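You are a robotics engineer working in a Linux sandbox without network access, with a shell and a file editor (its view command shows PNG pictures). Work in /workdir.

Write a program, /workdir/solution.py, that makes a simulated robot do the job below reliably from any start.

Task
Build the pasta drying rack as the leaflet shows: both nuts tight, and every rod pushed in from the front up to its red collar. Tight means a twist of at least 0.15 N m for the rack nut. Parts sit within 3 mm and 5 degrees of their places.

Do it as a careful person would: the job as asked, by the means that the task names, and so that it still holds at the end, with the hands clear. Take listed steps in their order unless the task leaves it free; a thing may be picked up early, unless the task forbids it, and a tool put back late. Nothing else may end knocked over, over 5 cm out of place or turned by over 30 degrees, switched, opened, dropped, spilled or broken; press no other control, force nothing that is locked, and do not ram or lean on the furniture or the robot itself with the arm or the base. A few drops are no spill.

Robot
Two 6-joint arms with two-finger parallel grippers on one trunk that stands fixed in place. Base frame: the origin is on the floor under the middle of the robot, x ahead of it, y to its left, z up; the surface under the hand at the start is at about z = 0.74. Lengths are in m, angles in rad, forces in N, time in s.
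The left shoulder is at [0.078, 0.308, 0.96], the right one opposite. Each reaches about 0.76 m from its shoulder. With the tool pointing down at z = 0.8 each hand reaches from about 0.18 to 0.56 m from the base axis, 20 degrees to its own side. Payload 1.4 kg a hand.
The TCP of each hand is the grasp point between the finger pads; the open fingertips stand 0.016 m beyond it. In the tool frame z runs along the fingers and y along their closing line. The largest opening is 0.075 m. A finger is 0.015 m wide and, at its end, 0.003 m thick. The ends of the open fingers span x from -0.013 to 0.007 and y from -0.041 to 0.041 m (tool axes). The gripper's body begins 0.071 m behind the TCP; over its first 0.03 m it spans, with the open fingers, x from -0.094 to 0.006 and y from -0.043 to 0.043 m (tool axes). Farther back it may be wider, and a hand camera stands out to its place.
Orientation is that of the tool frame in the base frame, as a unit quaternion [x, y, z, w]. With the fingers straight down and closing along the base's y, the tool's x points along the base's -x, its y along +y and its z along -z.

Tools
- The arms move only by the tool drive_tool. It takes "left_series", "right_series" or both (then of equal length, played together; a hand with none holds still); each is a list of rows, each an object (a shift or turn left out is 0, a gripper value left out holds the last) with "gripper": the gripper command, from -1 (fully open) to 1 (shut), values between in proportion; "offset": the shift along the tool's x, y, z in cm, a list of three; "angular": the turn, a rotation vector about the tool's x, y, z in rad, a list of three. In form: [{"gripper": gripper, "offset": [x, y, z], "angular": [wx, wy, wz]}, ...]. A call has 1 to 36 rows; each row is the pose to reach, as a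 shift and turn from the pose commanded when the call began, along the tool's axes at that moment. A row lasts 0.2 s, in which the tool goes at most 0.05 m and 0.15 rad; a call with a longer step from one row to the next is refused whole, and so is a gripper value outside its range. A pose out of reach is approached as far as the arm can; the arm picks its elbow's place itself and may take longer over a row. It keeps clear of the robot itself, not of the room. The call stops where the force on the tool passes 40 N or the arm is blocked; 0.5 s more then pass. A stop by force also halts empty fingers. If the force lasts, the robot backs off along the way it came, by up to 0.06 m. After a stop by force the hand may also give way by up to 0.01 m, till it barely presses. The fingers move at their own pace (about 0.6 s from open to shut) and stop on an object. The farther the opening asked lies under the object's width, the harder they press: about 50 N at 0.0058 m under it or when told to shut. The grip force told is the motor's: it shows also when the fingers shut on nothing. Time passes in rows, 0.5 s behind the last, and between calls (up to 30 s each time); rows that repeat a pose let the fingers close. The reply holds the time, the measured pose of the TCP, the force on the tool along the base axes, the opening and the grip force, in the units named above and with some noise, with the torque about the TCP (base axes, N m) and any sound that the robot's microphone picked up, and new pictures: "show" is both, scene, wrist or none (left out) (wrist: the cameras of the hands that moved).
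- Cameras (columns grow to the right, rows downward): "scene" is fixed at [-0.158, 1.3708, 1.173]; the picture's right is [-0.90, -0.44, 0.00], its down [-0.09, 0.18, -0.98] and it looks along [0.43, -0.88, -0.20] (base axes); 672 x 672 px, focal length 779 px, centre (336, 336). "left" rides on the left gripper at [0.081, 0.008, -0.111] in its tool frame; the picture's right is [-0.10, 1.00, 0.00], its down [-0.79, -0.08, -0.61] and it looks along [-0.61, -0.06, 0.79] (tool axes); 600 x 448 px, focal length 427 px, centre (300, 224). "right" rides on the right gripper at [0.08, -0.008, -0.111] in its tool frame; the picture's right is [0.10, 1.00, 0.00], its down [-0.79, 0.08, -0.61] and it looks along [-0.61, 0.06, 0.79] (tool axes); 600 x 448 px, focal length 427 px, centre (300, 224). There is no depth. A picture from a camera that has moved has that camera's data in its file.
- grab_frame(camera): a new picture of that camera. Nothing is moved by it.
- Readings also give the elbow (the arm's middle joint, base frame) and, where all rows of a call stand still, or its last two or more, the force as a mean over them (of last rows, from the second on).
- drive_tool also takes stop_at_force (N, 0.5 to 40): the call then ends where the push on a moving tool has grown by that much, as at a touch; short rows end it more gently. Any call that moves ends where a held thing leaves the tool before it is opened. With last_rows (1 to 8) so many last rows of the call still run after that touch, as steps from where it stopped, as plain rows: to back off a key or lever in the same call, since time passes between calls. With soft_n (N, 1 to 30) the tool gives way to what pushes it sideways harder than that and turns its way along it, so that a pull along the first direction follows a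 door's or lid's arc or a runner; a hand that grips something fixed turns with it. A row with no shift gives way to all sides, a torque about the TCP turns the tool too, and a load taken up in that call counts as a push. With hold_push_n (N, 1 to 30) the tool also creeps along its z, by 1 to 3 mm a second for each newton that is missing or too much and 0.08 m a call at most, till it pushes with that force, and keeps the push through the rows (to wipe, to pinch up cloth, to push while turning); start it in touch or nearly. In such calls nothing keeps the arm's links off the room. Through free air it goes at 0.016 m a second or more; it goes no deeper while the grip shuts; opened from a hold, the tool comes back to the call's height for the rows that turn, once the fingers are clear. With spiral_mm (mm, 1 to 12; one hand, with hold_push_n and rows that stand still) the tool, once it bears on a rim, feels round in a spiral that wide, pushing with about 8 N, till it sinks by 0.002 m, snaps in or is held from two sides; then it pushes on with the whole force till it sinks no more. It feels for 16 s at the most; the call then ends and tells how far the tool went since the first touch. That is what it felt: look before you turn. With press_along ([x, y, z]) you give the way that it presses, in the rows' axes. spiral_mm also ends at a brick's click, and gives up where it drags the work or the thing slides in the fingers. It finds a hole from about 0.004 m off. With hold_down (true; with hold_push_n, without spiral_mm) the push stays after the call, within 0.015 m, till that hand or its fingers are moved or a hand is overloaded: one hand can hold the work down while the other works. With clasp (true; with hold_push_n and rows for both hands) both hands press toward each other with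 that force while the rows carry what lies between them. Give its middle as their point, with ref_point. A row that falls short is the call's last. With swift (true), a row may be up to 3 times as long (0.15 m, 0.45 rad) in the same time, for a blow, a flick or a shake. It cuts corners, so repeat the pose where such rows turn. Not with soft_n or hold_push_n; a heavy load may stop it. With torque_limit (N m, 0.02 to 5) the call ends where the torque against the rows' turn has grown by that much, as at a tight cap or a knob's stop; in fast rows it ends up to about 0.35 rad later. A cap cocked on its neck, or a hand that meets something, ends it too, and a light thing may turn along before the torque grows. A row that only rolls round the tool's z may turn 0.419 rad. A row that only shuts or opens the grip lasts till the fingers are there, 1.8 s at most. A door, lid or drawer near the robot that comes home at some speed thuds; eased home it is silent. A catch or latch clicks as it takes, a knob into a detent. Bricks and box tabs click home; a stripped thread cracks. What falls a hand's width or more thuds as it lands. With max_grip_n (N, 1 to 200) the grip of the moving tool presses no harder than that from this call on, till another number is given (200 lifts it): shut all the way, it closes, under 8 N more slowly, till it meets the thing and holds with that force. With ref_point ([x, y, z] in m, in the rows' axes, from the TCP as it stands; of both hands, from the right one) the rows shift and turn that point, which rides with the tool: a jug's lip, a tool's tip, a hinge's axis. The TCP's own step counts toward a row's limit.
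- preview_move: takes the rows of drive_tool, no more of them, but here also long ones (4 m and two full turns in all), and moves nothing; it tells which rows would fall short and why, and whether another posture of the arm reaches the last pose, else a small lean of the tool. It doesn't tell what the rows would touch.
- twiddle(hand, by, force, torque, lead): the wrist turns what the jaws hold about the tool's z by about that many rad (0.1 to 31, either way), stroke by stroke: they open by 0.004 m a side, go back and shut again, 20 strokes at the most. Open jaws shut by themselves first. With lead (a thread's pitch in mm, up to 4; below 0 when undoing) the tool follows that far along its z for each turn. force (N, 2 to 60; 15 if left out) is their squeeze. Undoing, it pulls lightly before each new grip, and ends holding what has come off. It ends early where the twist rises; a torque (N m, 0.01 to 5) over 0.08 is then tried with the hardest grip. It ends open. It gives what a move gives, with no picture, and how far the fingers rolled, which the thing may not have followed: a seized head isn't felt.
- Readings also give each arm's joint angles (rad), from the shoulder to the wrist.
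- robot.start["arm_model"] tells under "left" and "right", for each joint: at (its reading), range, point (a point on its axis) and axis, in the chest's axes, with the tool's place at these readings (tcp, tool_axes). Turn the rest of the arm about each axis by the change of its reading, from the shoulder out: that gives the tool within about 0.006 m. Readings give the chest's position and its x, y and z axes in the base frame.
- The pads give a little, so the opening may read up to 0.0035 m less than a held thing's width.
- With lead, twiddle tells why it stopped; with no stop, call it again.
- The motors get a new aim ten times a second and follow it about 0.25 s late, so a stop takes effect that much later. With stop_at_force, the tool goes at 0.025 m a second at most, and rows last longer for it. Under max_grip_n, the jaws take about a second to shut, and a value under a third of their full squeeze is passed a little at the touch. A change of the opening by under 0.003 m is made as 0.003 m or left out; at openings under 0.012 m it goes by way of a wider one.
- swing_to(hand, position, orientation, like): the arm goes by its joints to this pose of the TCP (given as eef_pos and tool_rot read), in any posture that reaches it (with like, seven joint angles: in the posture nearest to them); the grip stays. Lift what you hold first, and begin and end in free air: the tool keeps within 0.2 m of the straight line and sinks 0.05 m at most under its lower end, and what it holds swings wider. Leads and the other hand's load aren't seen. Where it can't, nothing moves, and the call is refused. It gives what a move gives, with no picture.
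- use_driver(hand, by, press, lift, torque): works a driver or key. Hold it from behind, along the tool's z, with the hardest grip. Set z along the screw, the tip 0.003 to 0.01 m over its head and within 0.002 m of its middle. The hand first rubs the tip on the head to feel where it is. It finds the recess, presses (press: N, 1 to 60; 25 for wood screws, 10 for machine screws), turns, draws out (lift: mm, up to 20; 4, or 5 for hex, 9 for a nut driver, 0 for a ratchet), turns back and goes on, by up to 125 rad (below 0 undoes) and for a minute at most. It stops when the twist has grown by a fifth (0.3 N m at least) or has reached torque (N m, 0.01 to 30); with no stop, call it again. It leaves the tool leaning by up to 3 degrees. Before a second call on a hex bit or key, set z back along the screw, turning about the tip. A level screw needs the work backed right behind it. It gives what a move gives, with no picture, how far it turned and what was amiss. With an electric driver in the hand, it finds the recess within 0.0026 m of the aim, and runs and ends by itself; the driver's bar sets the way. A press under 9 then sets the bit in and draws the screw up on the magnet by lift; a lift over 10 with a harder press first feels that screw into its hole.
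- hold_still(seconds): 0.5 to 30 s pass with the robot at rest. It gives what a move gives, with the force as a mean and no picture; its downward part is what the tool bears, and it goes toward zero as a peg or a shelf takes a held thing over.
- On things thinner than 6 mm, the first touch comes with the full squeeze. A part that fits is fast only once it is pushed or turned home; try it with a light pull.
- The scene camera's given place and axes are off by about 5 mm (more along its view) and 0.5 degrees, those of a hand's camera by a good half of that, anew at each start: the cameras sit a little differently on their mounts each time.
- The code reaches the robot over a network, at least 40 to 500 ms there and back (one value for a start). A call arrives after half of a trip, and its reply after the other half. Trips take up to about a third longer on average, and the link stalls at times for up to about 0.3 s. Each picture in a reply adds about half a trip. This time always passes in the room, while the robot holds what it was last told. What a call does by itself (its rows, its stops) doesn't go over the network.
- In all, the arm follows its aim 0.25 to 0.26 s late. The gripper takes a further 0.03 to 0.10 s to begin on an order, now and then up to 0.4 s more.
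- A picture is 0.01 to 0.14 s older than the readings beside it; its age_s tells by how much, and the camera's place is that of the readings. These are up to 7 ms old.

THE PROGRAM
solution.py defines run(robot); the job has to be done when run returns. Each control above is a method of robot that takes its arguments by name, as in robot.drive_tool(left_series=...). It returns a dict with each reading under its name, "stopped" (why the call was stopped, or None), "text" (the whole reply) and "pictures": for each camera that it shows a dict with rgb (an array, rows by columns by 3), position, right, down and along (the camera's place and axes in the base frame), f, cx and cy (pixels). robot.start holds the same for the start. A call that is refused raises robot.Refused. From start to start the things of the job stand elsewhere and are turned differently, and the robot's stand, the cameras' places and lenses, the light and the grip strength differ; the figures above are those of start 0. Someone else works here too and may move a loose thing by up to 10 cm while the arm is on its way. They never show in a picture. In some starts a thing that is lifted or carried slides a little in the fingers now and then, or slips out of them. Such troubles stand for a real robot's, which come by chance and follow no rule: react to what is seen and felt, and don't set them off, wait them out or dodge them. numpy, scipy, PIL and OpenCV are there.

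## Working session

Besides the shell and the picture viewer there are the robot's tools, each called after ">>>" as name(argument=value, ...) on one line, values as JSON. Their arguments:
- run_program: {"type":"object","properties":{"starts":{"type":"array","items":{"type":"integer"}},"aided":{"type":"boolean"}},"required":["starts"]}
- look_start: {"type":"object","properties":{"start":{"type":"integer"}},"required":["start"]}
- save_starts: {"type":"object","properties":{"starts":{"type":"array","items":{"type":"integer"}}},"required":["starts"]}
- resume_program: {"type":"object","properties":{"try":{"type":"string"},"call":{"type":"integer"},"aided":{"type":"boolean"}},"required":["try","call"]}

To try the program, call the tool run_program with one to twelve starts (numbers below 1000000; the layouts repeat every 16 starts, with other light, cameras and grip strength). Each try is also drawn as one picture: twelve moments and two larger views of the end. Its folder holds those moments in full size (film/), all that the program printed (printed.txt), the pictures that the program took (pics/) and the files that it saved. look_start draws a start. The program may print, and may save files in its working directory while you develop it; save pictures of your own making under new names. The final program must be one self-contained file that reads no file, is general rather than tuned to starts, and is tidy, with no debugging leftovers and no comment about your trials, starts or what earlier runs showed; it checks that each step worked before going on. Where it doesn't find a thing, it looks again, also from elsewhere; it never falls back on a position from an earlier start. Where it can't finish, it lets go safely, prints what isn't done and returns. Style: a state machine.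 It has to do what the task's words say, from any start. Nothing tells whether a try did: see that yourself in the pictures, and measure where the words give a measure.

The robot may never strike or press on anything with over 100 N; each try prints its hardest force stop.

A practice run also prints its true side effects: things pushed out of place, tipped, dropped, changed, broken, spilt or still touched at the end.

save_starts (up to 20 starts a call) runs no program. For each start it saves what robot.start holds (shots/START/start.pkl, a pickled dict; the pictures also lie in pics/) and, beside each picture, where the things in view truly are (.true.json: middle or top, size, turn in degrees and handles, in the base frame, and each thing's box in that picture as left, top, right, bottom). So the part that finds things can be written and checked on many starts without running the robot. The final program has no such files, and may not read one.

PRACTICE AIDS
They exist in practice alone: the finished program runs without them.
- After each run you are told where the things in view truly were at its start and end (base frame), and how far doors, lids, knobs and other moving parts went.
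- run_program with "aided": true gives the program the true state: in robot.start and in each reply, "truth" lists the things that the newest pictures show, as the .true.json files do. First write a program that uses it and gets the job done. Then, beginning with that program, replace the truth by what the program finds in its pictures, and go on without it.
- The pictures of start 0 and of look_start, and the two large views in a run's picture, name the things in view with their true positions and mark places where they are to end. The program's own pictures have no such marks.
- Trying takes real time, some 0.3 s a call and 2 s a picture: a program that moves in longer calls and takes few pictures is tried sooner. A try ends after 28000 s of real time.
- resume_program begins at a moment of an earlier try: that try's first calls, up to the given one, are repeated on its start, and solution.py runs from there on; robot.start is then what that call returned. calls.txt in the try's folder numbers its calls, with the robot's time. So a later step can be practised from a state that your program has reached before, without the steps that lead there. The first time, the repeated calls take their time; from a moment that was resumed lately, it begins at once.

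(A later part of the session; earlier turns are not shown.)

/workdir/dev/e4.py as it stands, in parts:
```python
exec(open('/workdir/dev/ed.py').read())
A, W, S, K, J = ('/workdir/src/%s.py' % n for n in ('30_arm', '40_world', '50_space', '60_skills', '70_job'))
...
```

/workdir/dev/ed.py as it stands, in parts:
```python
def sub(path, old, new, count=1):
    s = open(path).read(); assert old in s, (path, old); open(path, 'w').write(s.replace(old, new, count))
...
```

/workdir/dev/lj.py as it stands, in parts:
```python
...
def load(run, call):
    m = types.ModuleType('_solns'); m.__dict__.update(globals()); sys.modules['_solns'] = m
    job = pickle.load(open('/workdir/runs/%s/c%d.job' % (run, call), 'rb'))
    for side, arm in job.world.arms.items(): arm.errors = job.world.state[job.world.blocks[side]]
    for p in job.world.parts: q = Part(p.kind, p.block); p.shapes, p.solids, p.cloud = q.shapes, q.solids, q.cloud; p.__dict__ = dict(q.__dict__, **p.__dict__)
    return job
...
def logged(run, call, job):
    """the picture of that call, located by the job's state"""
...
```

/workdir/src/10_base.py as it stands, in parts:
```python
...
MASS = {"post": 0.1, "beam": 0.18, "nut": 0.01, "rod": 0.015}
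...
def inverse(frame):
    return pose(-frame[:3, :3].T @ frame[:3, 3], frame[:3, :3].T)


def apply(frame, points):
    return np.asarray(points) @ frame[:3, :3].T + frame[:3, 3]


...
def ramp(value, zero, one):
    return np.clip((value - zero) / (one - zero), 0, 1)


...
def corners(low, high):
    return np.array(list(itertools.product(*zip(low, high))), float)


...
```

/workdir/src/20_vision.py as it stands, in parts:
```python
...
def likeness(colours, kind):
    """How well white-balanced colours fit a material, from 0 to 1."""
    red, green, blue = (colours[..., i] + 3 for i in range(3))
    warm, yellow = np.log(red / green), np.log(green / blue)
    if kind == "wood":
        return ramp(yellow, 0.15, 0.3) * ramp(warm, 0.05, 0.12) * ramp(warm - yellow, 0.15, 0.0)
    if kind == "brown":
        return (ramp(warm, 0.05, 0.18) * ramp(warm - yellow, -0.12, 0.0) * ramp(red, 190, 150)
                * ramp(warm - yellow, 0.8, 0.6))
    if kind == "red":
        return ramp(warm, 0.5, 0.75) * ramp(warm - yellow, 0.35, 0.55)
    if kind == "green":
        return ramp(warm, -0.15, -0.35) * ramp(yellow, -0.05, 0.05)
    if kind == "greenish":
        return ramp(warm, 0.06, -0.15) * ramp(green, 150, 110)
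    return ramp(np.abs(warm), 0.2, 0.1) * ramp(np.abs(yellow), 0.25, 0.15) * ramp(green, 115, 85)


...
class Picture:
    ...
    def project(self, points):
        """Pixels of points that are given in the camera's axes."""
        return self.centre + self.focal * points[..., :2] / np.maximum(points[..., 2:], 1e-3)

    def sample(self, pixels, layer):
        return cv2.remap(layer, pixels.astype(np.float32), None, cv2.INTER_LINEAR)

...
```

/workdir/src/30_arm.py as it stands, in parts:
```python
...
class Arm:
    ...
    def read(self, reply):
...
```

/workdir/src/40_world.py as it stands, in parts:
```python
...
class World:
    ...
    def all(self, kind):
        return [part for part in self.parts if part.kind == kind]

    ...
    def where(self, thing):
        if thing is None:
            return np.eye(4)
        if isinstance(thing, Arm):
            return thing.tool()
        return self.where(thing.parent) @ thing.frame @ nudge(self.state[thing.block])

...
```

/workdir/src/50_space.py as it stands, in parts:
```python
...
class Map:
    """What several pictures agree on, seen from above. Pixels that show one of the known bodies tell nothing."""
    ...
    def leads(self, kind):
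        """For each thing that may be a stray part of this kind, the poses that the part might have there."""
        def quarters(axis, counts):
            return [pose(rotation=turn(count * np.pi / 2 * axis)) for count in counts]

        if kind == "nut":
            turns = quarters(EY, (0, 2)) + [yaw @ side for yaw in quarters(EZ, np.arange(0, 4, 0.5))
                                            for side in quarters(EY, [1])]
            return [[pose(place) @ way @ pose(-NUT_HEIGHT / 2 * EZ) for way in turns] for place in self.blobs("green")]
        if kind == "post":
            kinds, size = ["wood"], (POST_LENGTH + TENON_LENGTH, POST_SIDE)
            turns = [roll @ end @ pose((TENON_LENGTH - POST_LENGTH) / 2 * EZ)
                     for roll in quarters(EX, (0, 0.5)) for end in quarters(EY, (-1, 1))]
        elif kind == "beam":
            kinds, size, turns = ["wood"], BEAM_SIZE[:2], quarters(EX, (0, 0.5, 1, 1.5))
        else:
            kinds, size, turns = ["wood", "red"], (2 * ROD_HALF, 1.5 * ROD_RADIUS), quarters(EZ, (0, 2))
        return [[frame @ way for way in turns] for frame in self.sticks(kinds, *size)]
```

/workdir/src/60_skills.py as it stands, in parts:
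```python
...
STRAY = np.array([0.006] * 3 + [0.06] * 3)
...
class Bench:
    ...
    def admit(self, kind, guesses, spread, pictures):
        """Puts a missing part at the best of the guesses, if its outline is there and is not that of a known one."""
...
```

```bash
cd /workdir; tail -c +29001 src/60_skills*; head -c 24000 src/70_job*
```

```text
oses[self.random.integers(len(poses))]
            tool = frame @ inverse(part.frame)
            tips = np.vstack([apply(finger, hull.points) for finger, hull in arm.hand(tool, arm.grip.opening)])
            rise = max(0, TABLE + 0.003 - tips[:, 2].min())
            tool = shifted(tool, rise * EZ)
            found = (rise < 0.01 and self.is_clear(part, frame, 0.03)
                     and self.reach(space, [shifted(tool, 0.04 * EZ), tool, tool @ BACK], -0.003))
            if found:
                cost = found[0] + 100 * rise + (cheapest(self.pick_options(part, frame, choices)) or [100])[0]
                options.append((cost, found[1], frame, rise))
            if len(options) >= 16:
                break
        if not options:
            raise Setback("there is no room to lay the %s down" % part.kind)
        cost, postures, frame, rise = cheapest(options)
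        dbg('lay down', part.kind, mm(frame[:3, 3]), frame[:3, LONG_AXIS[part.kind]].round(2), cost, mm(rise))
        self.make_room(arm, postures)
        self.go(arm, postures[0])
        self.check_hold(arm)
        arm.retreat, goal = arm.tool(), shifted(frame, rise * EZ) @ inverse(part.frame)
        self.glide(arm, shifted(goal, 0.006 * EZ), pace=0.4)
        self.feed(arm, shifted(goal, -0.001 * EZ), -EZ, None, 2.5, 0.004)
        arm.relax()
        world.put(part, frame, LYING * [1, 1, 1, 1, 1, 3])
        self.let_go(arm)
        self.track(arm.side, {part: STILL})

    def fetch(self, part, plan):
        """Gets a part into a grip for which plan(arm, grip, least gap) finds a way to put it in, passing it
        from hand to hand or laying it down if need be. Returns the arm and that way."""
        every = [(grip.cost, arm, grip) for arm in self.arms for grip in grips_of(part.kind)]
        finals = [(cost + way[0], arm, grip) for cost, arm, grip in every for way in [plan(arm, grip, 0.003)] if way]
        if not finals:
            raise Setback("neither arm can bring the %s to its place" % part.kind)
        for _ in range(6):
            hand_over = None if part.is_held() else self.pick_up(part, finals, every)
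            arm, grip_frame = part.parent, inverse(part.frame)
            way = plan(arm, arm.grip._replace(frame=grip_frame), -0.002)
            if way:
                return arm, way
            hand_over = (hand_over or self.plan_hand_over(arm, arm.tool(), grip_frame, part, finals)
                         or self.plan_hand_over(arm, arm.tool(), grip_frame, part, every))
            if hand_over is None:
                self.lay_down(arm, finals + [(20 + cost, *choice) for cost, *choice in every])
                continue
            self.make_room(arm, hand_over[1:2])
            self.go(arm, hand_over[1])
            self.check_hold(arm)
            self.track("scene", {part: STILL})
            self.grasp(arm.partner, part, *hand_over[2:])
            self.check_hold(arm.partner)
        raise Setback("no grip on the %s lets it be put in" % part.kind)


# ---------------------------------------------------------------- the job

class Job(Bench):
    """The leaflet's steps as a state machine. A state does one piece of work and checks it; the next state
    follows from what is then known to be done. A setback leads to RECOVER, too many of them to STOP."""
    MOST_TROUBLES, MOST_SETBACKS = 7, 40

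    def __init__(self, robot):
        super().__init__(robot)
        self.setbacks = 0
        self.shifted = self.checked = False

    def run(self, state="SURVEY"):
        states = {"SURVEY": self.survey, "SEARCH": self.search, "SHIFT": self.shift_base,
                  "POST": self.fit_post, "BEAM": self.fit_beam, "NUT": self.fit_nut, "TIGHTEN": self.tighten,
                  "ROD": self.fit_rod, "PRESS": self.press_rod, "CHECK": self.check, "RECOVER": self.recover}
        while state not in ("DONE", "STOP"):
            dbg('=====', state, 'call', self.robot.n, 't', self.robot.clock); self._state = state; dump_job(self, 'c%d' % self.robot.n)
            try:
                states[state]()
            except (Setback, self.robot.Refused) as setback:
                print("%s: %s" % (state, setback))
                dbg('!!!!! SETBACK', state, setback, 'call', self.robot.n)
                self.troubles, self.setbacks = self.troubles + 1, self.setbacks + 1
                state = "RECOVER" if self.troubles < self.MOST_TROUBLES and self.setbacks < self.MOST_SETBACKS else "STOP"
            else:
                self.troubles *= state in ("RECOVER", "SEARCH")
                state = self.next_state()
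        self.finish()

    def next_state(self):
        def in_work(parts, hosts):
            return any(part.parent in hosts and not part.placed for part in parts)

        def left(parts):
            return not all(part.placed for part in parts)

        due = {"SURVEY": not self.first_poses, "SEARCH": self.missing(), "SHIFT": not self.shifted,
               "POST": left(self.posts), "BEAM": left([self.beam]),
               "TIGHTEN": in_work(self.nuts, self.posts), "NUT": left(self.nuts),
               "PRESS": in_work(self.rods, [self.beam]), "ROD": left(self.rods), "CHECK": not self.checked}
        return next((state for state, is_due in due.items() if is_due), "DONE")

    # ---- finding the parts, and setbacks

    def survey(self):
        pictures, frame = self.first_look(), self.world.where(self.base)
        around = apply(frame, [(end * 0.33, out, 0) for end in (-1, 1) for out in (-0.04, 0.13)])
        for _ in self.explore(pictures, around, 14 * bool(self.missing())):
            self.find_parts(Map(pictures))
            if not self.missing():
                break
        self.first_poses = {part: self.world.where(part) for part in self.world.known()}

    def search(self):
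        """Finds a lost part again. A nut on a stud and a rod in a hole belong to the rack."""
        world, part = self.world, self.missing()[0]
        if not self.hunt(part):
            self.troubles += 2
            raise Setback("a %s is not to be found" % part.kind)
        frame = world.where(part)
        dbg('found', part.kind, mm(apply(frame, part.cloud.mean(0))), frame[:3, LONG_AXIS[part.kind]].round(2))
        for post in self.posts if part.kind == "nut" and self.beam.placed else ():
            x, y, z = (frame - self.nut_seat(post))[:3, 3]
            if np.hypot(x, y) < 0.004 and -0.004 < z < THREAD + 0.003 and frame[2, 2] > 0.8:
                world.put(part, shifted(self.nut_seat(post), max(0, z) * EZ), SLIDE * [1, 1, 3, 1, 1, 0], post)
        for hole in HOLES if part.kind == "rod" and self.beam.placed else ():
            x, y, z = apply(inverse(frame) @ self.rod_seat(hole), -BEAM_SIZE[1] / 2 * EX)
            if np.hypot(y, z) < 0.005 and abs(x) < ROD_HALF:
                world.put(part, frame, SLIDE * 3, self.beam)

    def free(self, arm):
        arm.read(self.robot.hold_still(seconds=0.5))
        self.feel_hold(arm)
        if arm.retreat is not None and not self.held(arm):
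            arm.set_fingers(arm.grip.opening)
        self.withdraw(arm)

    def recover(self):
        """Gets the hands clear, and makes sure of what they hold and of the base."""
        for arm in self.arms:
            self.free(arm)
            if self.held(arm):
                self.check_hold(arm)
        self.track("scene", {self.base: NUDGED * 3})
        if self.base.seen.is_amiss():
            pictures = [self.world.grab("scene")]
            list(self.explore(pictures, [self.world.where(self.base)[:3, 3]], 6))
            self.find_base(Map(pictures))
            self.world.cover = self.world.fit(pictures, [self.base], self.world.cover, False, worth=0.1)
            self.world.absorb()

    def finish(self):
        for arm in self.arms:
            with contextlib.suppress(Setback, self.robot.Refused):
                self.free(arm)
            with contextlib.suppress(Setback, self.robot.Refused):
                if self.held(arm):
                    self.lay_down(arm)
                self.park(arm)
        undone = [part.kind for part in self.world.parts if part.kind in MASS and not part.placed]
        if undone or not self.checked:
            print("Not done:", ", ".join("%d x %s" % (undone.count(kind), kind) for kind in MASS if kind in undone)
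                  or "the last check")
        else:
            print("The rack is built.")

    # ---- making the base's place workable

    def strain(self, base):
        """By how much a rack on a base at this pose would be too near or too far for the rods, or too far for the nuts."""
        shoulders = np.array([arm.true(arm.joints)[1][0, :2] for arm in self.arms])
        tails = apply(base, [(hole, ROD_STROKE + ROD_HALF + out, 0) for hole in HOLES for out in (0.012, -0.03, -0.07)])
        studs = apply(base, [(end * HALF_SPAN, 0, 0) for end in (-1, 1)])
        near, far = (np.linalg.norm(points[:, None, :2] - shoulders, axis=2).min(1) for points in (tails, studs))
        middle = np.linalg.norm(base[:2, 3] - shoulders, axis=1)
        return float(np.maximum(0, [0.075 - near.min(), far.max() - 0.515, middle.max() - 0.61]).sum())

    def push_options(self, frame, way, length):
        """(cost, arm, tool at the start, tool at the end) for pushing the base by the middle of a side."""
        side = frame[:3, 3] - way * (np.abs(way @ frame[:3, :3]) @ BASE_SIZE / 2) + 0.012 * EZ
        tips = np.vstack([corners((-0.013, -0.003, 0.016), (0.007, 0.003, 0.016)),
                          corners((-0.023, -0.007, 0), (0.007, 0.007, 0))])
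        for arm in self.arms:
            before, after = self.room(arm, 0), self.room(arm, 0, ignore=[self.base])
            for yaw, pitch in itertools.product((0, -30, 30, -60, 60), (0, 12, 25)):
                axes = hand_axes(heading(side - arm.points[0]) + yaw * DEG, pitch * DEG)
                touch = pose(side - way * (tips @ axes.T @ way).max(), axes)
                start, end = shifted(touch, -0.012 * way), shifted(touch, length * way)
                found = self.reach(before, [shifted(start, 0.05 * EZ), start], 0.003), self.reach(after, [end], 0.003)
                if all(found):
                    yield found[0][0] + found[1][0] + abs(yaw) / 100 - pitch / 50, arm, start, end

    def shift_base(self):
        """Pushes the base a little if the rack could not be built where it lies."""
        frame, options = self.world.where(self.base), []
        self.shifted = True
        dbg('strain', mm(self.strain(frame)))
        for way, length in itertools.product([sign * axis for sign in (-1, 1) for axis in frame[:3, :2].T], (0.015, 0.025, 0.033)):
            goal = shifted(frame, length * way)
            if self.strain(goal) < self.strain(frame) - 0.003 and self.is_clear(self.base, goal, 0.008):
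                options += [(1000 * self.strain(goal) + 50 * length + cost, way, *rest)
                            for cost, *rest in self.push_options(frame, way, length)]
        if not options:
            return
        _, way, arm, start, end = cheapest(options)
        dbg('shift', way, arm.side, mm(start[:3, 3]), mm(end[:3, 3]))
        above = shifted(start, 0.05 * EZ)
        self.make_room(arm, [arm.solve(above), arm.solve(end)])
        self.go(arm, arm.solve(above), 0)
        arm.grip, arm.retreat = Grip(None, 0, 0, 0), above
        self.glide(arm, start, pace=0.4)
        arm.settle(start, close=0.002, square=0.03, tries=2)
        left = self.feed(arm, end, way, None, 20, 0.008)
        self.glide(arm, shifted(arm.tool(), -0.012 * way), pace=0.4)
        self.withdraw(arm)
        length = (end[:3, 3] - start[:3, 3]) @ way - 0.012
        self.world.put(self.base, shifted(frame, max(0, length - left) * way), LYING * [2, 2, 1, 1, 1, 1])
        self.track(arm.side, {self.base: STILL})
        self.track("scene", {self.base: STILL})
        self.watch(arm, self.world.where(self.base)[:3, 3], elevation=60, distance=0.33)
        dbg('shifted by', mm(difference(self.world.where(self.base), frame)), 'strain', mm(self.strain(self.world.where(self.base))))

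    # ---- what the insertions share

    def choose(self, parts, key):
        """The part in a hand, else the loose one for which key is least."""
        loose = [part for part in parts if not part.placed]
        return min(loose, key=lambda part: (not part.is_held(), key(self.world.where(part)[:3, 3])))

    def seating(self, arm, grip, least, part, seat, away, turns=(np.eye(4),)):
        """Cost, postures and turn of the easiest way to bring a part from away to its seat and draw back, or None."""
        empty = self.room(arm, grip.opening, ignore=[part])
        loaded = self.room(arm, grip.width, [(part, inverse(grip.frame))])
        ways = []
        for symmetry in turns:
            tool = seat @ symmetry @ grip.frame
            found = self.reach(empty, [shifted(tool, away), shifted(tool, away / 2), tool, tool @ BACK], least)
            if found and loaded.gap(found[1][0]) > least:
                ways.append((found[0] + norm(rotvec(symmetry[:3, :3])) * (part.kind == "rod"), found[1], symmetry))
        return cheapest(ways)

    def present(self, arm, host, postures, points, elevation, facings):
        """Takes the held part to the first posture. There the other hand and the room's camera look at
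        the points till the part's place against its host is sure."""
        world, part = self.world, self.held(arm)
        planned = inverse(part.frame)
        self.make_room(arm, postures)
        self.go(arm, postures[0])
        self.check_hold(arm)
        slip = difference(inverse(part.frame), planned)
        if norm(slip[:3]) > 0.008 or norm(slip[3:]) > 6 * DEG:
            raise Setback("the %s has shifted in the hand" % part.kind)
        arm.retreat = arm.tool()
        self.track("scene", {host: SLIDE * [1, 1, 0, 0, 0, 0], self.base: NUDGED, part: SLIDE})
        if self.base.seen.is_amiss():
            raise Setback("the base is not where it was")
        for count, facing in enumerate(facings):
            doubts = [norm(world.doubt(part, host, point)[:3]) for point in points]
            dbg('doubts', mm(doubts))
            if count and max(doubts) < 0.0008:
                break
            if any(self.watch(arm.partner, points[i], postures, elevation, facing=facing) for i in np.argsort(doubts)[::-1]):
                if part.seen.is_amiss(0.45):
                    self.track(arm.partner.side, {part: SLIP})

    def line_up(self, arm, goal, point, miss, within, square=0.012):
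        """Brings the held part to goal() till the other hand sees miss() within bounds."""
        part = self.held(arm)
        for _ in range(4):
            self.glide(arm, goal(), pace=0.3)
            arm.settle(goal(), point, square=square)
            self.track(arm.partner.side, {part: SLIDE / 2})
            dbg('line up', part.kind, mm(miss()))
            if miss() < within or part.seen.is_amiss():
                break
        if miss() > 2.5 * within or part.seen.is_amiss():
            raise Setback("the %s cannot be lined up" % part.kind)

    def lower(self, arm, goal, offsets, height, point, within, force, rest):
        """Lines the held part up at a height over its seat, by its offsets() from there, and works it down
        till less than rest is left. Where it catches it is tried a little to each side. Returns what is left."""
        part = self.held(arm)
        for aside in 0.0018 * np.array([0 * EX, 0 * EX, EX, -EX, EY, -EY]):
            def miss():
                return np.linalg.norm((offsets() - aside)[:, :2], axis=1).max()

            self.line_up(arm, lambda: shifted(goal(height), aside), point, miss, within, 0.006 if point is None else 0.012)
            left = self.feed(arm, shifted(goal(0), aside), -EZ, point, force, 0.004 if part.kind == "nut" else 0.006)
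            dbg('lowered', part.kind, mm(aside), 'left', mm(left), mm(miss()))
            if left < rest and miss() < 0.0045:
                return left
            self.track(arm.partner.side, {part: SLIDE * 3, self.base: NUDGED * 3})
        raise Setback("the %s does not go into its place" % part.kind)

    def release(self, arm, frame, spread, host, retreat=None):
        """Lets go of a part that should now be at frame, and measures it. Returns its shift and turn from there."""
        world, part = self.world, self.held(arm)
        world.put(part, frame, STILL, host)
        world.loosen(part, spread, frame)
        meant, tallies = part.frame, []
        self.let_go(arm, retreat)
        for camera in (arm.partner.side, arm.side, "scene"):
            world.loosen(self.base, NUDGED)
            world.look(camera)
            tallies.append(part.seen)
        miss = difference(inverse(meant) @ part.frame, np.eye(4))
        dbg('released', part.kind, [tuple(t) for t in tallies], mm(miss[:3]), dg(miss[3:]))
        if sum(tallies, UNSEEN).is_amiss(0.35) and max(tally.share() for tally in tallies) < 0.55:
            world.lose(part)
            raise Setback("the %s did not stay in its place" % part.kind)
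        return miss

    # ---- posts

    def socket(self, end):
        return self.world.where(self.base) @ pose((end * HALF_SPAN, 0, BASE_SIZE[2] / 2))

    def fit_post(self):
        world = self.world
        taken = [np.sign(post.frame[0, 3]) for post in self.posts if post.placed]
        end = next(end for end in (1, -1) if end not in taken)
        post = self.choose(self.posts, lambda place: norm(place - self.socket(end)[:3, 3]))
        arm, (_, postures, symmetry) = self.fetch(post, lambda *choice: self.seating(
            *choice, post, self.socket(end), 0.035 * EZ, symmetries_of("post")))

        def goal(height):
            return shifted(self.socket(end) @ symmetry, height * EZ) @ inverse(post.frame)

        def offsets():
            return apply(world.where(post), [-TENON_LENGTH * EZ]) - self.socket(end)[:3, 3]

        rim = self.socket(end)[:3, 3]
        sides = apply(self.socket(end), [(-end, 0.3, 0), (-0.3 * end, 1, 0), (-end, -0.5, 0)]) - rim
        self.present(arm, self.base, postures, [rim + 0.012 * EZ], 35, sides)
        self.lower(arm, goal, offsets, TENON_LENGTH + 0.005, rim, 0.0012, 8, 0.003)
        arm.lean(arm.joints, -12 * EZ, rim)
        arm.relax()
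        self.feel_hold(arm)
        off = self.release(arm, self.socket(end) @ symmetry, [0.0004, 0.0004, 0.001, 0.015, 0.015, 0.01], self.base)
        if norm(off[:3]) > 0.002 or norm(off[3:5]) > 3 * DEG:
            raise Setback("the post does not stand right")
        post.placed = True

    # ---- beam

    def beam_seat(self):
        right, left = sorted((apply(self.world.where(post), POST_LENGTH * EZ) for post in self.posts),
                             key=lambda top: top[1])
        return flat(*((left + right) / 2 + BEAM_SIZE[2] / 2 * EZ), heading(left - right))

    def fit_beam(self):
        world, beam = self.world, self.beam
        for arm in filter(self.is_idle, self.arms):
            self.park(arm)
        arm, (_, postures, _) = self.fetch(beam, lambda arm, grip, least: grip.width == BEAM_SIZE[2] and self.seating(
            arm, grip, least, beam, self.beam_seat(), (STUD_LENGTH + 0.018) * EZ))

        def goal(height):
            return shifted(self.beam_seat(), height * EZ) @ inverse(beam.frame)

        def tips():
            return apply(self.beam_seat(), [(end * HALF_SPAN, 0, STUD_LENGTH - BEAM_SIZE[2] / 2) for end in (-1, 1)])

        def offsets():
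            return apply(world.where(beam), [(end * HALF_SPAN, 0, -BEAM_SIZE[2] / 2) for end in (-1, 1)]) - tips()

        self.present(arm, self.base, postures, tips(), 15, [None, -EX, arm.sign * -EY])
        self.lower(arm, goal, offsets, STUD_LENGTH + 0.006, None, 0.0016, 8, 0.003)
        arm.relax()
        self.feel_hold(arm)
        off = self.release(arm, self.beam_seat(), [0.001, 0.001, 0.001, 0.01, 0.005, 0.004], self.base)
        if off[2] + abs(off[4]) * HALF_SPAN > 0.0025:
            raise Setback("the beam does not lie on the posts")
        for post in self.posts:
            world.put(post, world.where(post), [0.0005, 0.0005, 0.0003, 0.003, 0.003, 0.01], beam)
        beam.placed = True

    # ---- nuts

    def nut_seat(self, post):
        return pose(apply(self.world.where(post), (POST_LENGTH + BEAM_SIZE[2]) * EZ))

    def stroke(self, arm, grip, least, post):
        """Cost and headings of the widest easy clockwise stroke of a hand about a post's stud, or None."""
        seat, space = self.nut_seat(post), self.room(arm, grip.opening, ignore=self.nuts)
        yaws = heading(seat[:3, 3] - arm.points[0]) + np.arange(60, -61, -15) * DEG
        tools = [seat @ pose(rotation=turn(yaw * EZ)) @ grip.frame for yaw in yaws]
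        found = [self.reach(space, [tool, shifted(tool, 0.035 * EZ)], least - 0.003) for tool in tools]
        return cheapest((max(one[0] for one in found[first:last + 1]) + 6 / (last - first), yaws[first:last + 1])
                        for first, last in itertools.combinations(range(len(yaws)), 2)
                        if last - first > 1 and all(found[first:last + 1]))

    def fit_nut(self):
        world = self.world
        post = max((post for post in self.posts if not any(nut.parent is post for nut in self.nuts)),
                   key=lambda post: world.where(post)[1, 3])
        nut = self.choose(self.nuts, lambda place: -place[1] + self.whim())
        if nut.is_held() and self.troubles > 1:
            self.lay_down(nut.parent, [(grip.cost, arm, grip) for arm in self.arms for grip in grips_of("nut")])
        arm, (_, yaws) = self.fetch(nut, lambda *choice: self.stroke(*choice, post))

        def goal(height, yaw=yaws[0]):
            return self.nut_seat(post) @ pose(height * EZ, turn(yaw * EZ)) @ inverse(nut.frame)

        def offsets():
            return (world.where(nut) - self.nut_seat(post))[None, :3, 3]

        postures = [arm.solve(goal(0.03))] + [arm.solve(goal(0, yaw)) for yaw in yaws[::2]]
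        tip = self.nut_seat(post)[:3, 3] + STUD_FREE * EZ
        self.present(arm, post, postures, [tip + 0.006 * EZ], 10, [-arm.sign * EY - 0.3 * EX, -EX])
        left = self.lower(arm, goal, offsets, STUD_FREE + 0.004, tip, 0.001, 2.5, THREAD + 0.0025)
        self.glide(arm, *(goal(left, yaw) for yaw in yaws[1:]), pace=0.7, push=-2 * EZ)
        off = self.release(arm, shifted(self.nut_seat(post), THREAD * EZ), [0.001, 0.001, 0.002, 0.01, 0.01, 0], post,
                           shifted(arm.tool(), 0.028 * EZ))
        if norm(off[:2]) > 0.003 or off[2] > 0.004:
            world.put(nut, world.where(nut), SLIDE)
            raise Setback("the nut does not sit on the stud")

    def tighten(self):
        """Turns a nut stroke by stroke in a light grip, which slips when it is down, and then wrings it."""
        nut = next(nut for nut in self.nuts if nut.parent in self.posts and not nut.placed)
        post, gap = nut.parent, np.clip(nut.frame[2, 3] - POST_LENGTH - BEAM_SIZE[2], 0, THREAD)
        option = cheapest((grip.cost + way[0] + self.whim(), arm, grip, way[1]) for arm in self.arms
                          for grip in grips_of("nut") for way in [self.stroke(arm, grip, 0.003, post)] if way)
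        if option is None:
            raise Setback("neither arm can turn the nut")
        _, arm, grip, yaws = option
        dbg('tighten', arm.side, dg(np.arccos(-grip.frame[2, 2])), dg(yaws), 'gap', mm(gap))

        def goal(yaw, height=0.0005):
            return self.nut_seat(post) @ pose((max(0, gap) + height) * EZ, turn(yaw * EZ)) @ grip.frame

        def yaw_now():
            middle = yaws.mean()
            return middle + difference(arm.tool(), goal(middle))[5]

        def regrip(yaw, force):
            arm.set_fingers(2 * NUT_RADIUS + 0.008)
            self.glide(arm, *map(goal, np.linspace(yaw_now(), yaw, 9)), pace=1.3)
            if norm(difference(goal(yaw), arm.tool())[:3]) > 0.002:
                arm.settle(goal(yaw), close=0.0015, square=0.03, tries=2)
            if abs(arm.set_fingers(0, force) - 2 * NUT_RADIUS) > 0.004:
                raise Setback("the %s hand lost the nut" % arm.side)

        postures = [arm.solve(goal(yaws[-1], 0.028))] + [arm.solve(goal(yaw)) for yaw in yaws[::2]]
        self.make_room(arm, postures)
        self.go(arm, postures[0], grip.opening)
        self.confirm(arm, nut)
        arm.grip, arm.retreat = grip, arm.tool()
        self.glide(arm, goal(yaws[-1]), pace=0.4)
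        for count in itertools.count(1):
            regrip(yaws[0], 14)
            self.glide(arm, *map(goal, yaws[1:]), pace=1.1, push=-1.5 * EZ)
            gap -= PITCH * (yaws[0] - yaw_now()) / (2 * np.pi)
            dbg('stroke', count, 'gap', mm(gap), mm(difference(arm.tool(), goal(yaws[-1]))[:3]), mm(arm.opening), arm.torque[2])
            if arm.torque[2] > 0.15 or gap < -0.5 * PITCH:
                regrip(yaws[len(yaws) // 2 - 1], 200)
                if self.wring(arm, goal, yaw_now):
                    break
                gap -= PITCH / 12
            if gap < -4 * PITCH:
                raise Setback("the nut does not get tight")
            if count % 5 == 0:
                self.world.put(nut, shifted(self.nut_seat(post), max(0, gap) * EZ), SLIDE * [1, 1, 3, 1, 1, 0], post)
                self.track(arm.side, {self.base: NUDGED})
        self.world.put(nut, self.nut_seat(post), SLIDE * [1, 1, 7, 1, 1, 0], post)
        self.let_go(arm, shifted(arm.tool(), 0.028 * EZ))
        self.track(arm.side, {self.beam: SLIDE / 2, self.base: NUDGED})
        nut.placed = True

    @staticmethod
    def wring(arm, goal, yaw_now):
        """Twists the nut in the hand with well over the torque that is asked for. Returns whether it withstood."""
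        first, twist, torques = yaw_now(), 0.4, [0, 0]
        while twist < 1.25 and torques[-1] < 0.42 and first - yaw_now() < 30 * DEG:
            before = yaw_now()
            arm.lean(arm.solve(goal(before), arm.joints), 0 * EZ, rows=4, twist=-twist)
            torques.append(arm.torque[2])
            dbg('   wring', twist, dg(before - yaw_now()), arm.torque[2])
            twist += 0.1 * (before - yaw_now() < 1.5 * DEG)
        arm.lean(arm.solve(goal(yaw_now()), arm.joints), 0 * EZ)
        return twist > 1.25 or torques[-1] >= 0.42 or min(torques[-2:]) > 0.33

    # ---- rods

    def rod_seat(self, hole):
        return self.world.where(self.beam) @ pose(hole * EX, turn(-np.pi / 2 * EZ))

    def rod_way(self, arm, grip, least, rod, hole, out):
        seat, rolls = self.rod_seat(hole), [pose(rotation=turn(roll * DEG * EX)) for roll in (0, -15, 15, -30, 30)]
        return grip.frame[0, 3] < COLLAR_BACK and self.seating(arm, grip, least, rod, seat, -out * seat[:3, 0], rolls)

    def fit_rod(self):
        """The holes are filled from the ends inward, each with the rod that lies farthest to its side."""
        world = self.world
        holes = [hole for hole in HOLES if not any(rod.placed and abs(rod.frame[0, 3]
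```

```bash
cd /workdir; tail -c +24001 src/70_job*; cat dev/build.sh dev/inject.py dev/hooks.py
```

```text
 - hole) < 0.01 for rod in self.rods)]
        side = next((arm.sign for arm in self.arms if self.held(arm)), -1 if holes[0] < 0.01 else 1)
        rod = self.choose(self.rods, lambda place: -side * place[1] + 0.1 * self.whim())
        hole = min(holes, key=lambda hole: -side * hole + 0.03 * self.whim())
        arm, (_, postures, roll) = self.fetch(rod, lambda *choice: self.rod_way(*choice, rod, hole, ROD_STROKE + 0.012))
        dbg('rod', hole, arm.side, 'roll', dg(rotvec(roll[:3, :3])[0]))

        def goal(out):
            return self.rod_seat(hole) @ pose(-out * EX) @ roll @ inverse(rod.frame)

        mouth = apply(self.rod_seat(hole), -(BEAM_SIZE[1] / 2 + 0.004) * EX)
        self.present(arm, self.beam, postures, [mouth], 25, [-arm.sign * EY - 0.5 * EX])
        self.thread_rod(arm, hole, goal)
        self.push_rod(arm, hole, goal)

    def rod_out(self, arm, hole):
        """How far the held rod would be from home if the frame stood upright."""
        return -(inverse(self.rod_seat(hole)) @ self.world.where(self.held(arm)))[0, 3]

    def sway(self, arm, hole):
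        """How far the held rod has pushed the beam back, and how far it is from home in it. The frame leans at
        the least push, so this shows a rod that catches long before the arm feels it."""
        world, rod, upright = self.world, self.held(arm), self.rod_seat(hole)
        for camera in (arm.partner.side, "scene"):
            beam, frame = world.probe(camera, {self.beam: ([0, 0, 0, 0.03, 0, 0], self.socket(0)), rod: (SLIP, None)})
            if self.beam.seen.matched > 15 and not self.beam.seen.is_amiss():
                sway = (beam - world.where(self.beam))[:3, 3] @ upright[:3, 0]
                return sway, sway - (inverse(upright) @ frame)[0, 3]
        raise Setback("the beam is not to be made out")

    def thread_rod(self, arm, hole, goal):
        """Creeps into the hole with the rod's tip. A touch there bends the wrist aside, so the tip is aimed a
        little to the other side of the middle, and elsewhere if it catches."""
        rod, axis = self.held(arm), self.rod_seat(hole)[:3, 0]

        def tip(depth):
            return apply(self.rod_seat(hole), (depth - BEAM_SIZE[1] / 2) * EX)

        def miss(aside):
            return norm(cross(apply(self.world.where(rod), ROD_HALF * EX) - tip(0) - aside, axis))

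        across = unit(cross(axis, arm.jacobian(arm.joints, tip(0))[:3] @ arm.give(arm.joints, axis, tip(0))))
        for against, beside in ((1, 0), (2, 0), (1, 1.3), (1, -1.3), (0, 0)):
            aside = 0.001 * (against * cross(across, axis) + beside * across)
            self.line_up(arm, lambda: shifted(goal(ROD_STROKE + 0.004), aside), tip(-0.004) + aside, lambda: miss(aside), 0.001)
            for depth in (-0.001, 0.002, 0.005, 0.008, 0.011):
                off = aside * ramp(depth, 0.008, 0.002)
                arm.settle(shifted(goal(ROD_STROKE - depth), off), tip(depth) + off, close=0.0009, square=0.02, tries=2)
                dbg('   creep', mm(depth), mm(apply(inverse(self.rod_seat(hole)) @ self.world.where(rod), ROD_HALF * EX) + [0.015, 0, 0]), arm.force)
            sway, out = self.sway(arm, hole)
            dbg('threaded', mm(aside), 'depth', mm(ROD_STROKE - self.rod_out(arm, hole)), mm(ROD_STROKE - out), 'sway', mm(sway))
            if out < ROD_STROKE - 0.006:
                return
        raise Setback("the rod does not go into its hole")

    def push_rod(self, arm, hole, goal):
        """Slides the held rod up to its collar."""
        for stage in (0.105, 0.08, 0.055, 0.03, 0.008):
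            if stage < self.rod_out(arm, hole):
                self.glide(arm, goal(stage), pace=0.3)
                sway, _ = self.sway(arm, hole)
                dbg('stage', mm(stage), 'sway', mm(sway), mm((inverse(self.rod_seat(hole)) @ self.world.where(self.held(arm)))[:3, 3]))
                if sway > 0.007:
                    raise Setback("the rod catches in its hole")
        self.glide(arm, goal(-0.001), pace=0.3)
        arm.settle(goal(-0.002), close=0.001, square=0.03, tries=3)
        self.feel_hold(arm)
        rod = self.held(arm)
        dbg('home', mm((inverse(self.rod_seat(hole)) @ self.world.where(rod))[:3, 3]))
        off = self.release(arm, self.rod_seat(hole), [0.003, 0.0004, 0.0004, 0, 0.012, 0.012], self.beam)
        rod.placed = off[0] > -0.0015

    def press_rod(self):
        """Takes a rod that stands out of its hole by its near end and pushes it home."""
        world = self.world
        rod = next(rod for rod in self.rods if rod.parent is self.beam and not rod.placed)
        hole = HOLES[np.abs(HOLES - rod.frame[0, 3]).argmin()]
        option = cheapest((grip.cost + way[0] + self.whim(), arm, grip, way[2]) for arm in self.arms
                          for grip in grips_of("rod") for way in [self.rod_way(arm, grip, 0.001, rod, hole, -0.001)] if way)
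        if option is None:
            raise Setback("neither arm reaches a rod that stands out")
        _, arm, grip, roll = option
        self.grasp(arm, rod, grip, roll)
        arm.retreat = arm.tool()
        self.push_rod(arm, hole, lambda out: self.rod_seat(hole) @ pose(-out * EX) @ roll @ inverse(rod.frame))
        if not rod.placed:
            raise Setback("a rod does not go in up to its collar")

    # ---- the last look

    def check(self):
        """Looks the rack over, and takes up again whatever is not home."""
        world = self.world
        tallies = dict.fromkeys(self.rods + self.nuts, UNSEEN)
        for part in tallies:
            spread = [0.002, 0, 0, 0, 0.005, 0.005] if part.kind == "rod" else [0, 0, 0.001, 0, 0, 0]
            world.loosen(part, spread, world.where(part))
        for arm in self.arms:
            self.park(arm.partner)
            for place, elevation in ((0.04, 55), (0.13, 50), (HALF_SPAN, 10)):
                if self.watch(arm, apply(world.where(self.beam), (arm.sign * place, 0.02, 0.01)), elevation=elevation):
                    tallies = {part: tally + part.seen for part, tally in tallies.items()}
        for part, tally in tallies.items():
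            out = part.frame[1, 3] if part.kind == "rod" else part.frame[2, 3] - POST_LENGTH - BEAM_SIZE[2]
            dbg('check', part.kind, tuple(tally), mm(out))
            part.placed = out < (0.002 if part.kind == "rod" else THREAD / 2)
            if tally.is_amiss():
                world.lose(part)
        self.checked = all(part.placed for part in tallies)
        if not self.checked:
            raise Setback("a part is not home")


def run(robot):
    Job(robot).run()
#!/bin/bash
# build.sh final | dev [extra files]
cd /workdir
if [ "$1" = final ]; then cat src/*.py > solution.py; else shift; cat src/*.py dev/devwrap.py "$@" > solution.py; fi
python3 -m py_compile solution.py && wc -l solution.py

# drops on purpose (dev only)
DROP = {'post': 0.35, 'beam': 0.35, 'nut': 0.8, 'rod': 0.6}
QUICK, RODS = True, 4
_travel = Bench.travel
def _drop_travel(self, arm, path, opening):
    part = self.held(arm)
    if not hasattr(self, 'inj'):
        self.inj, self.decided = np.random.default_rng(int(self.robot.start['pictures']['scene']['rgb'].sum())), {}
    if part and path:
        key = self.world.parts.index(part)
        if key not in self.decided:
            self.decided[key] = self.inj.random() < DROP[part.kind]
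        if self.decided[key] and (part.kind != 'beam' or self.inj.random() < 0.6):
            self.decided[key] = False
            k = max(1, int(self.inj.uniform(0.05, 1.05) * len(path)))
            self.follow(arm, path[:k], opening)
            dbg('#### DROP', part.kind, mm(self.world.where(part)[:3, 3]), 'call', self.robot.n)
            arm.set_fingers(min(0.07, arm.opening + 0.02)); self.robot.hold_still(seconds=1.0); arm.set_fingers(0)
            self.feel_hold(arm)
            return _travel(self, arm, path[k - 1:], opening)
    return _travel(self, arm, path, opening)
Bench.travel = _drop_travel
if QUICK:
    def _tighten(self):
        next(nut for nut in self.nuts if nut.parent in self.posts and not nut.placed).placed = True
    Job.tighten = _tighten
    _next = Job.next_state
    def _next_state(self):
        s = _next(self)
        return 'DONE' if s == 'ROD' and sum(r.placed for r in self.rods) >= RODS else s
    Job.next_state = _next_state

_update = World.update
_PICN = [0]
def draw_fit(world, picture, S=1):
    im = cv2.resize(np.clip(picture.image, 0, 255).astype(np.uint8), None, fx=S, fy=S, interpolation=cv2.INTER_CUBIC)
    cs, _ = cv2.findContours((picture.depth < 5).astype(np.uint8), cv2.RETR_LIST, cv2.CHAIN_APPROX_SIMPLE)
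    cv2.drawContours(im, [c * S for c in cs], -1, (0, 120, 255), 1)
    frames = {part: world.where(part) for part in world.known()}
    for part in world.known():
        for pixels, depths, normals, shape, _ in world.edge_points(picture, part, frames):
            off, sc, bl = picture.find_edges(pixels, depths, normals, shape, np.full(len(pixels), 3))
            for u, ok, b in zip(pixels, ((sc > 0.2) & (np.abs(off) < 1.5)).any(1), bl):
                cv2.circle(im, tuple(np.round(((u + 0.5) * S - 0.5) * 16).astype(int).tolist()), int(10 * S), (0, 255, 0) if ok else (0, 255, 255) if b else (255, 0, 255), -1, cv2.LINE_AA, 4)
    return im
def _upd(self, picture):
    before = picture.frame.copy(); t0 = time.process_time()
    _update(self, picture)
    d = difference(picture.frame, before)
    agg = {}
    for p in self.known():
        if p.seen.visible and (p.kind != 'rod' or p.is_held()): agg.setdefault(p.kind, []).append('%d/%d/%d' % tuple(p.seen))
    _PICN[0] += 1
    dbg('  pic %d c%d %s jump %s %s %.1fs' % (_PICN[0], self.robot.n, picture.camera, mm(d[:3]), dg(d[3:]), time.process_time() - t0), ' '.join(k + ':' + ','.join(v) for k, v in agg.items()))
    os.makedirs('fit', exist_ok=True); cv2.imwrite('fit/%03d.jpg' % _PICN[0], draw_fit(self, picture)[..., ::-1], [cv2.IMWRITE_JPEG_QUALITY, 92])
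World.update = _upd
def truth_report(job, kinds=None):
    names = {'base': 'rack base', 'beam': 'rack beam', 'post': 'rack post', 'nut': 'rack nut', 'rod': 'drying rod', 'rest': 'post rest'}
    tr = job.robot.last.get('truth', [])
    for p in job.world.known():
        if kinds and p.kind not in kinds: continue
        T = job.world.where(p); c = apply(T, {'post': (0, 0, 0.104), 'nut': (0, 0, 0.01)}.get(p.kind, (0, 0, 0)))
        cand = [t for t in tr if t['name'] == names[p.kind]]
        if cand:
            t = min(cand, key=lambda t: norm(c - t['centre']))
            dbg('   truth', p.kind, t['centre'], t['yaw'], t['tilt'], 'est-true', mm(c - t['centre']), 'yaw', dg(heading(T[:3, 0])))
        else: dbg('   est', p.kind, c)

_upd0 = World.update
def _upd2(self, picture):
    _upd0(self, picture)
    names = {'base': 'rack base', 'beam': 'rack beam', 'post': 'rack post', 'nut': 'rack nut', 'rod': 'drying rod', 'rest': 'post rest'}
    tr = self.robot.last.get('truth', [])
    base = self.all('base')[0]; tb = [t for t in tr if t['name'] == 'rack base']
    if tb and base.frame is not None: self._gauge = self.where(base)[:3, 3] - tb[0]['centre']
    for p in self.known():
        if isinstance(p.parent, Arm):
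            c = apply(self.where(p), {'post': (0, 0, 0.104), 'nut': (0, 0, 0.01)}.get(p.kind, (0, 0, 0))) - getattr(self, '_gauge', 0)
            cand = [t for t in tr if t['name'] == names[p.kind]]
            if cand:
                t = min(cand, key=lambda t: norm(c - t['centre']))
                dbg('      held', p.kind, 'est-true', mm(c - t['centre']), 'true', t['centre'], t['yaw'], t['tilt'], 'inhand', mm(p.frame[:3, 3]), dg(rotvec(p.frame[:3, :3] @ p.parent.grip.frame[:3, :3])))
World.update = _upd2
```

```bash
cd /workdir; cat > /tmp/a.py <<'E'
exec(open('/workdir/dev/lj.py').read())
def dbg(*a): print(*a)
run='024_start52'
job=load(run,106); w=job.world
pics=[p for p in (logged(run,c,job) for c in range(106,140)) if p]
print([p.camera for p in pics])
known=[solid.corners(w.where(o)) for o in w.known() if o.kind in MASS and o.kind!='nut' for solid in o.solids]
ims=[]
for p in pics[:8]:
    im=np.clip(p.image,0,255).astype(np.uint8).copy()
    l=likeness(p.image,'wood')>0.5
    im[l]=(im[l]*0.5+np.array([255,0,255])*0.5).astype(np.uint8)
    im[p.depth<5]//=3
    u=p.project(apply(inverse(p.frame),np.array([[0.545,-0.011,0.781]])))[0]
    cv2.circle(im,tuple(u.astype(int).tolist()),8,(0,255,0),2)
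    ims.append(cv2.resize(im,(400,300)))
cv2.imwrite('/tmp/m.png',np.vstack([np.hstack(ims[:4]),np.hstack(ims[4:8])])[...,::-1])
E
python3 /tmp/a.py
```

```text
['scene', 'scene', 'right', 'right', 'left', 'right', 'right', 'left', 'right', 'left', 'right', 'right', 'left', 'right', 'left', 'left', 'right', 'right']
```

View /tmp/m.png

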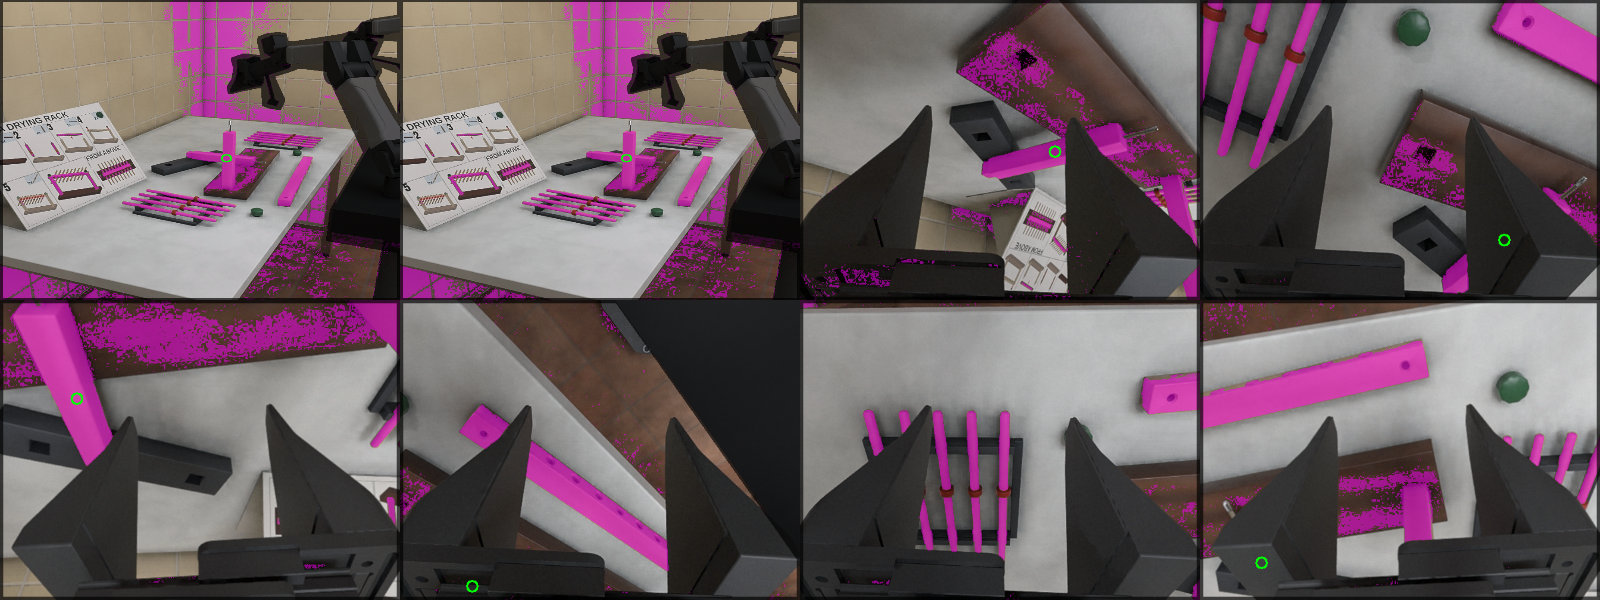

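```bash
cd /workdir; cat > /tmp/b.py <<'E'
exec(open('/workdir/dev/lj.py').read())
import glob,re
def dbg(*a): pass
for n in (48,49,51,52,53,55,57,58,60,61,62,63):
    run='024_start%d'%n
    calls=sorted(int(re.findall(r'c(\d+)\.job',f)[0]) for f in glob.glob('runs/%s/c*.job'%run))
    job=load(run,calls[1]); w=job.world
    pics=[p for p in (logged(run,c,job) for c in range(0,calls[1])) if p]
    out={}
    for p in pics:
        if p.camera=='scene': continue
        for name,part,pts in (('base',job.base,np.c_[np.linspace(-.16,.16,30),np.zeros(30),np.full(30,.014)]),('beam',job.beam,np.c_[np.linspace(-.16,.16,30),np.zeros(30),np.full(30,.012)]),('table',job.base,np.c_[np.linspace(-.16,.16,30),np.full(30,-.075),np.full(30,-.014)]),('post',job.posts[0],np.c_[np.zeros(30),np.zeros(30),np.linspace(0.03,.17,30)])):
            s=apply(inverse(p.frame),apply(w.where(part),pts)); u=p.project(s)
            c=p.sample(u[None],p.image)[0]; ok=(u>5).all(1)&(u[:,0]<595)&(u[:,1]<150)&(s[:,2]>.05)
            if name in('beam','post'): ok&=likeness(c,'wood')>.5
            out.setdefault(name,[]).extend(c[ok,0])
    print(n,{k:np.percentile(v,[5,50,95]).astype(int).tolist() for k,v in out.items() if len(v)})
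E
python3 /tmp/b.py
```

```text
48 {'base': [69, 84, 106], 'beam': [159, 174, 184], 'table': [63, 108, 174], 'post': [109, 141, 154]}
49 {'base': [70, 91, 106], 'beam': [149, 159, 167], 'table': [67, 84, 152], 'post': [111, 144, 180]}
51 {'base': [59, 75, 87], 'beam': [124, 140, 159], 'table': [52, 70, 94], 'post': [83, 115, 132]}
52 {'base': [71, 92, 106], 'beam': [159, 168, 189], 'table': [66, 88, 113], 'post': [115, 126, 156]}
53 {'base': [63, 86, 114], 'beam': [159, 177, 197], 'table': [48, 81, 188], 'post': [108, 126, 138]}
55 {'base': [79, 99, 108], 'beam': [92, 131, 167], 'table': [59, 99, 186], 'post': [105, 127, 166]}
57 {'base': [69, 91, 116], 'beam': [166, 180, 202], 'table': [64, 87, 108], 'post': [104, 153, 170]}
58 {'base': [58, 83, 93], 'beam': [133, 162, 177], 'table': [58, 77, 99], 'post': [106, 112, 126]}
60 {'base': [80, 100, 123], 'beam': [203, 218, 235], 'table': [68, 117, 197], 'post': [113, 146, 171]}
61 {'base': [62, 76, 89], 'beam': [136, 145, 166], 'table': [62, 94, 159], 'post': [80, 120, 141]}
62 {'base': [72, 88, 97], 'beam': [163, 177, 194], 'table': [60, 80, 105], 'post': [113, 128, 153]}
63 {'base': [72, 89, 99], 'beam': [155, 166, 181], 'table': [74, 88, 103], 'post': [110, 138, 155]}
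```

```bash
cd /workdir; cat dev/ed.py; python3 - <<'E'
import sys; sys.path.insert(0,'dev')
exec(open('dev/ed.py').read())
sub('src/20_vision.py','''    if kind == "brown":''','''    if kind == "lit wood":
        return likeness(colours, "wood") * ramp(red, 100, 130)
    if kind == "brown":''')
sub('src/50_space.py','''kinds, size = ["wood"], (POST''','''kinds, size = ["lit wood"], (POST''')
sub('src/50_space.py','''kinds, size, turns = ["wood"], BEAM''','''kinds, size, turns = ["lit wood"], BEAM''')
sub('src/50_space.py','''kinds, size, turns = ["wood", "red"], (2''','''kinds, size, turns = ["lit wood", "red"], (2''')
E
cat > /tmp/a.py <<'E'
exec(open('/workdir/dev/lj.py').read())
def dbg(*a): print(*a)
run='024_start52'
job=load(run,106); w=job.world
pics=[p for p in (logged(run,c,job) for c in range(106,140)) if p][1:]
known=[solid.corners(w.where(o)) for o in w.known() if o.kind in MASS and o.kind!='nut' for solid in o.solids]
for n in (2,3,4,8):
    t=time.time(); L=Map(pics[:n],known).leads('post'); print(n,time.time()-t)
t=time.time(); print(job.admit('post',L[0],STRAY,pics[1:8]),time.time()-t)
E
python3 /tmp/a.py
```

```text
def sub(path, old, new, count=1):
    s = open(path).read(); assert old in s, (path, old); open(path, 'w').write(s.replace(old, new, count))
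def between(path, a, b, new):
    s = open(path).read(); i = s.index(a); j = s.index(b, i) if b else len(s); open(path, 'w').write(s[:i] + new + s[j:])
sticks [(np.float64(0.85), [556.7, -7.5, 796.0], [1.0, 0.0, 0.0]), (np.float64(0.81), [481.2, 14.4, 784.9], [-0.26, -0.9, 0.36]), (np.float64(0.71), [418.7, 190.7, 872.0], [-0.31, 0.88, 0.35])]
2 4.138256311416626
sticks [(np.float64(0.74), [429.7, 160.2, 860.7], [0.3, -0.88, -0.35]), (np.float64(0.68), [763.2, 293.8, 795.2], [0.38, 0.92, -0.11]), (np.float64(0.6), [445.7, 347.9, 930.2], [0.35, -0.87, -0.35])]
3 3.5766940116882324
sticks [(np.float64(0.78), [562.2, -8.1, 796.0], [1.0, -0.02, -0.0]), (np.float64(0.73), [400.8, 241.6, 891.9], [0.31, -0.88, -0.35]), (np.float64(0.69), [452.6, 22.5, 847.8], [0.31, -0.45, -0.84])]
4 2.82623291015625
sticks [(np.float64(0.68), [335.5, 447.9, 973.5], [0.28, -0.88, -0.38]), (np.float64(0.6), [446.0, 347.7, 930.2], [-0.36, 0.87, 0.34]), (np.float64(0.53), [452.2, 28.1, 857.2], [0.26, -0.45, -0.85])]
8 5.195704698562622
admit post [359.5 372.2 940.5] [-0.28  0.88  0.38] (0, 0, 0)
admit post [ 311.4  523.6 1006.4] [ 0.28 -0.88 -0.38] (0, 0, 0)
admit post [359.5 372.2 940.5] [-0.28  0.88  0.38] (0, 0, 0)
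admit post [ 311.4  523.6 1006.4] [ 0.28 -0.88 -0.38] (0, 0, 0)
False 0.08724212646484375
```

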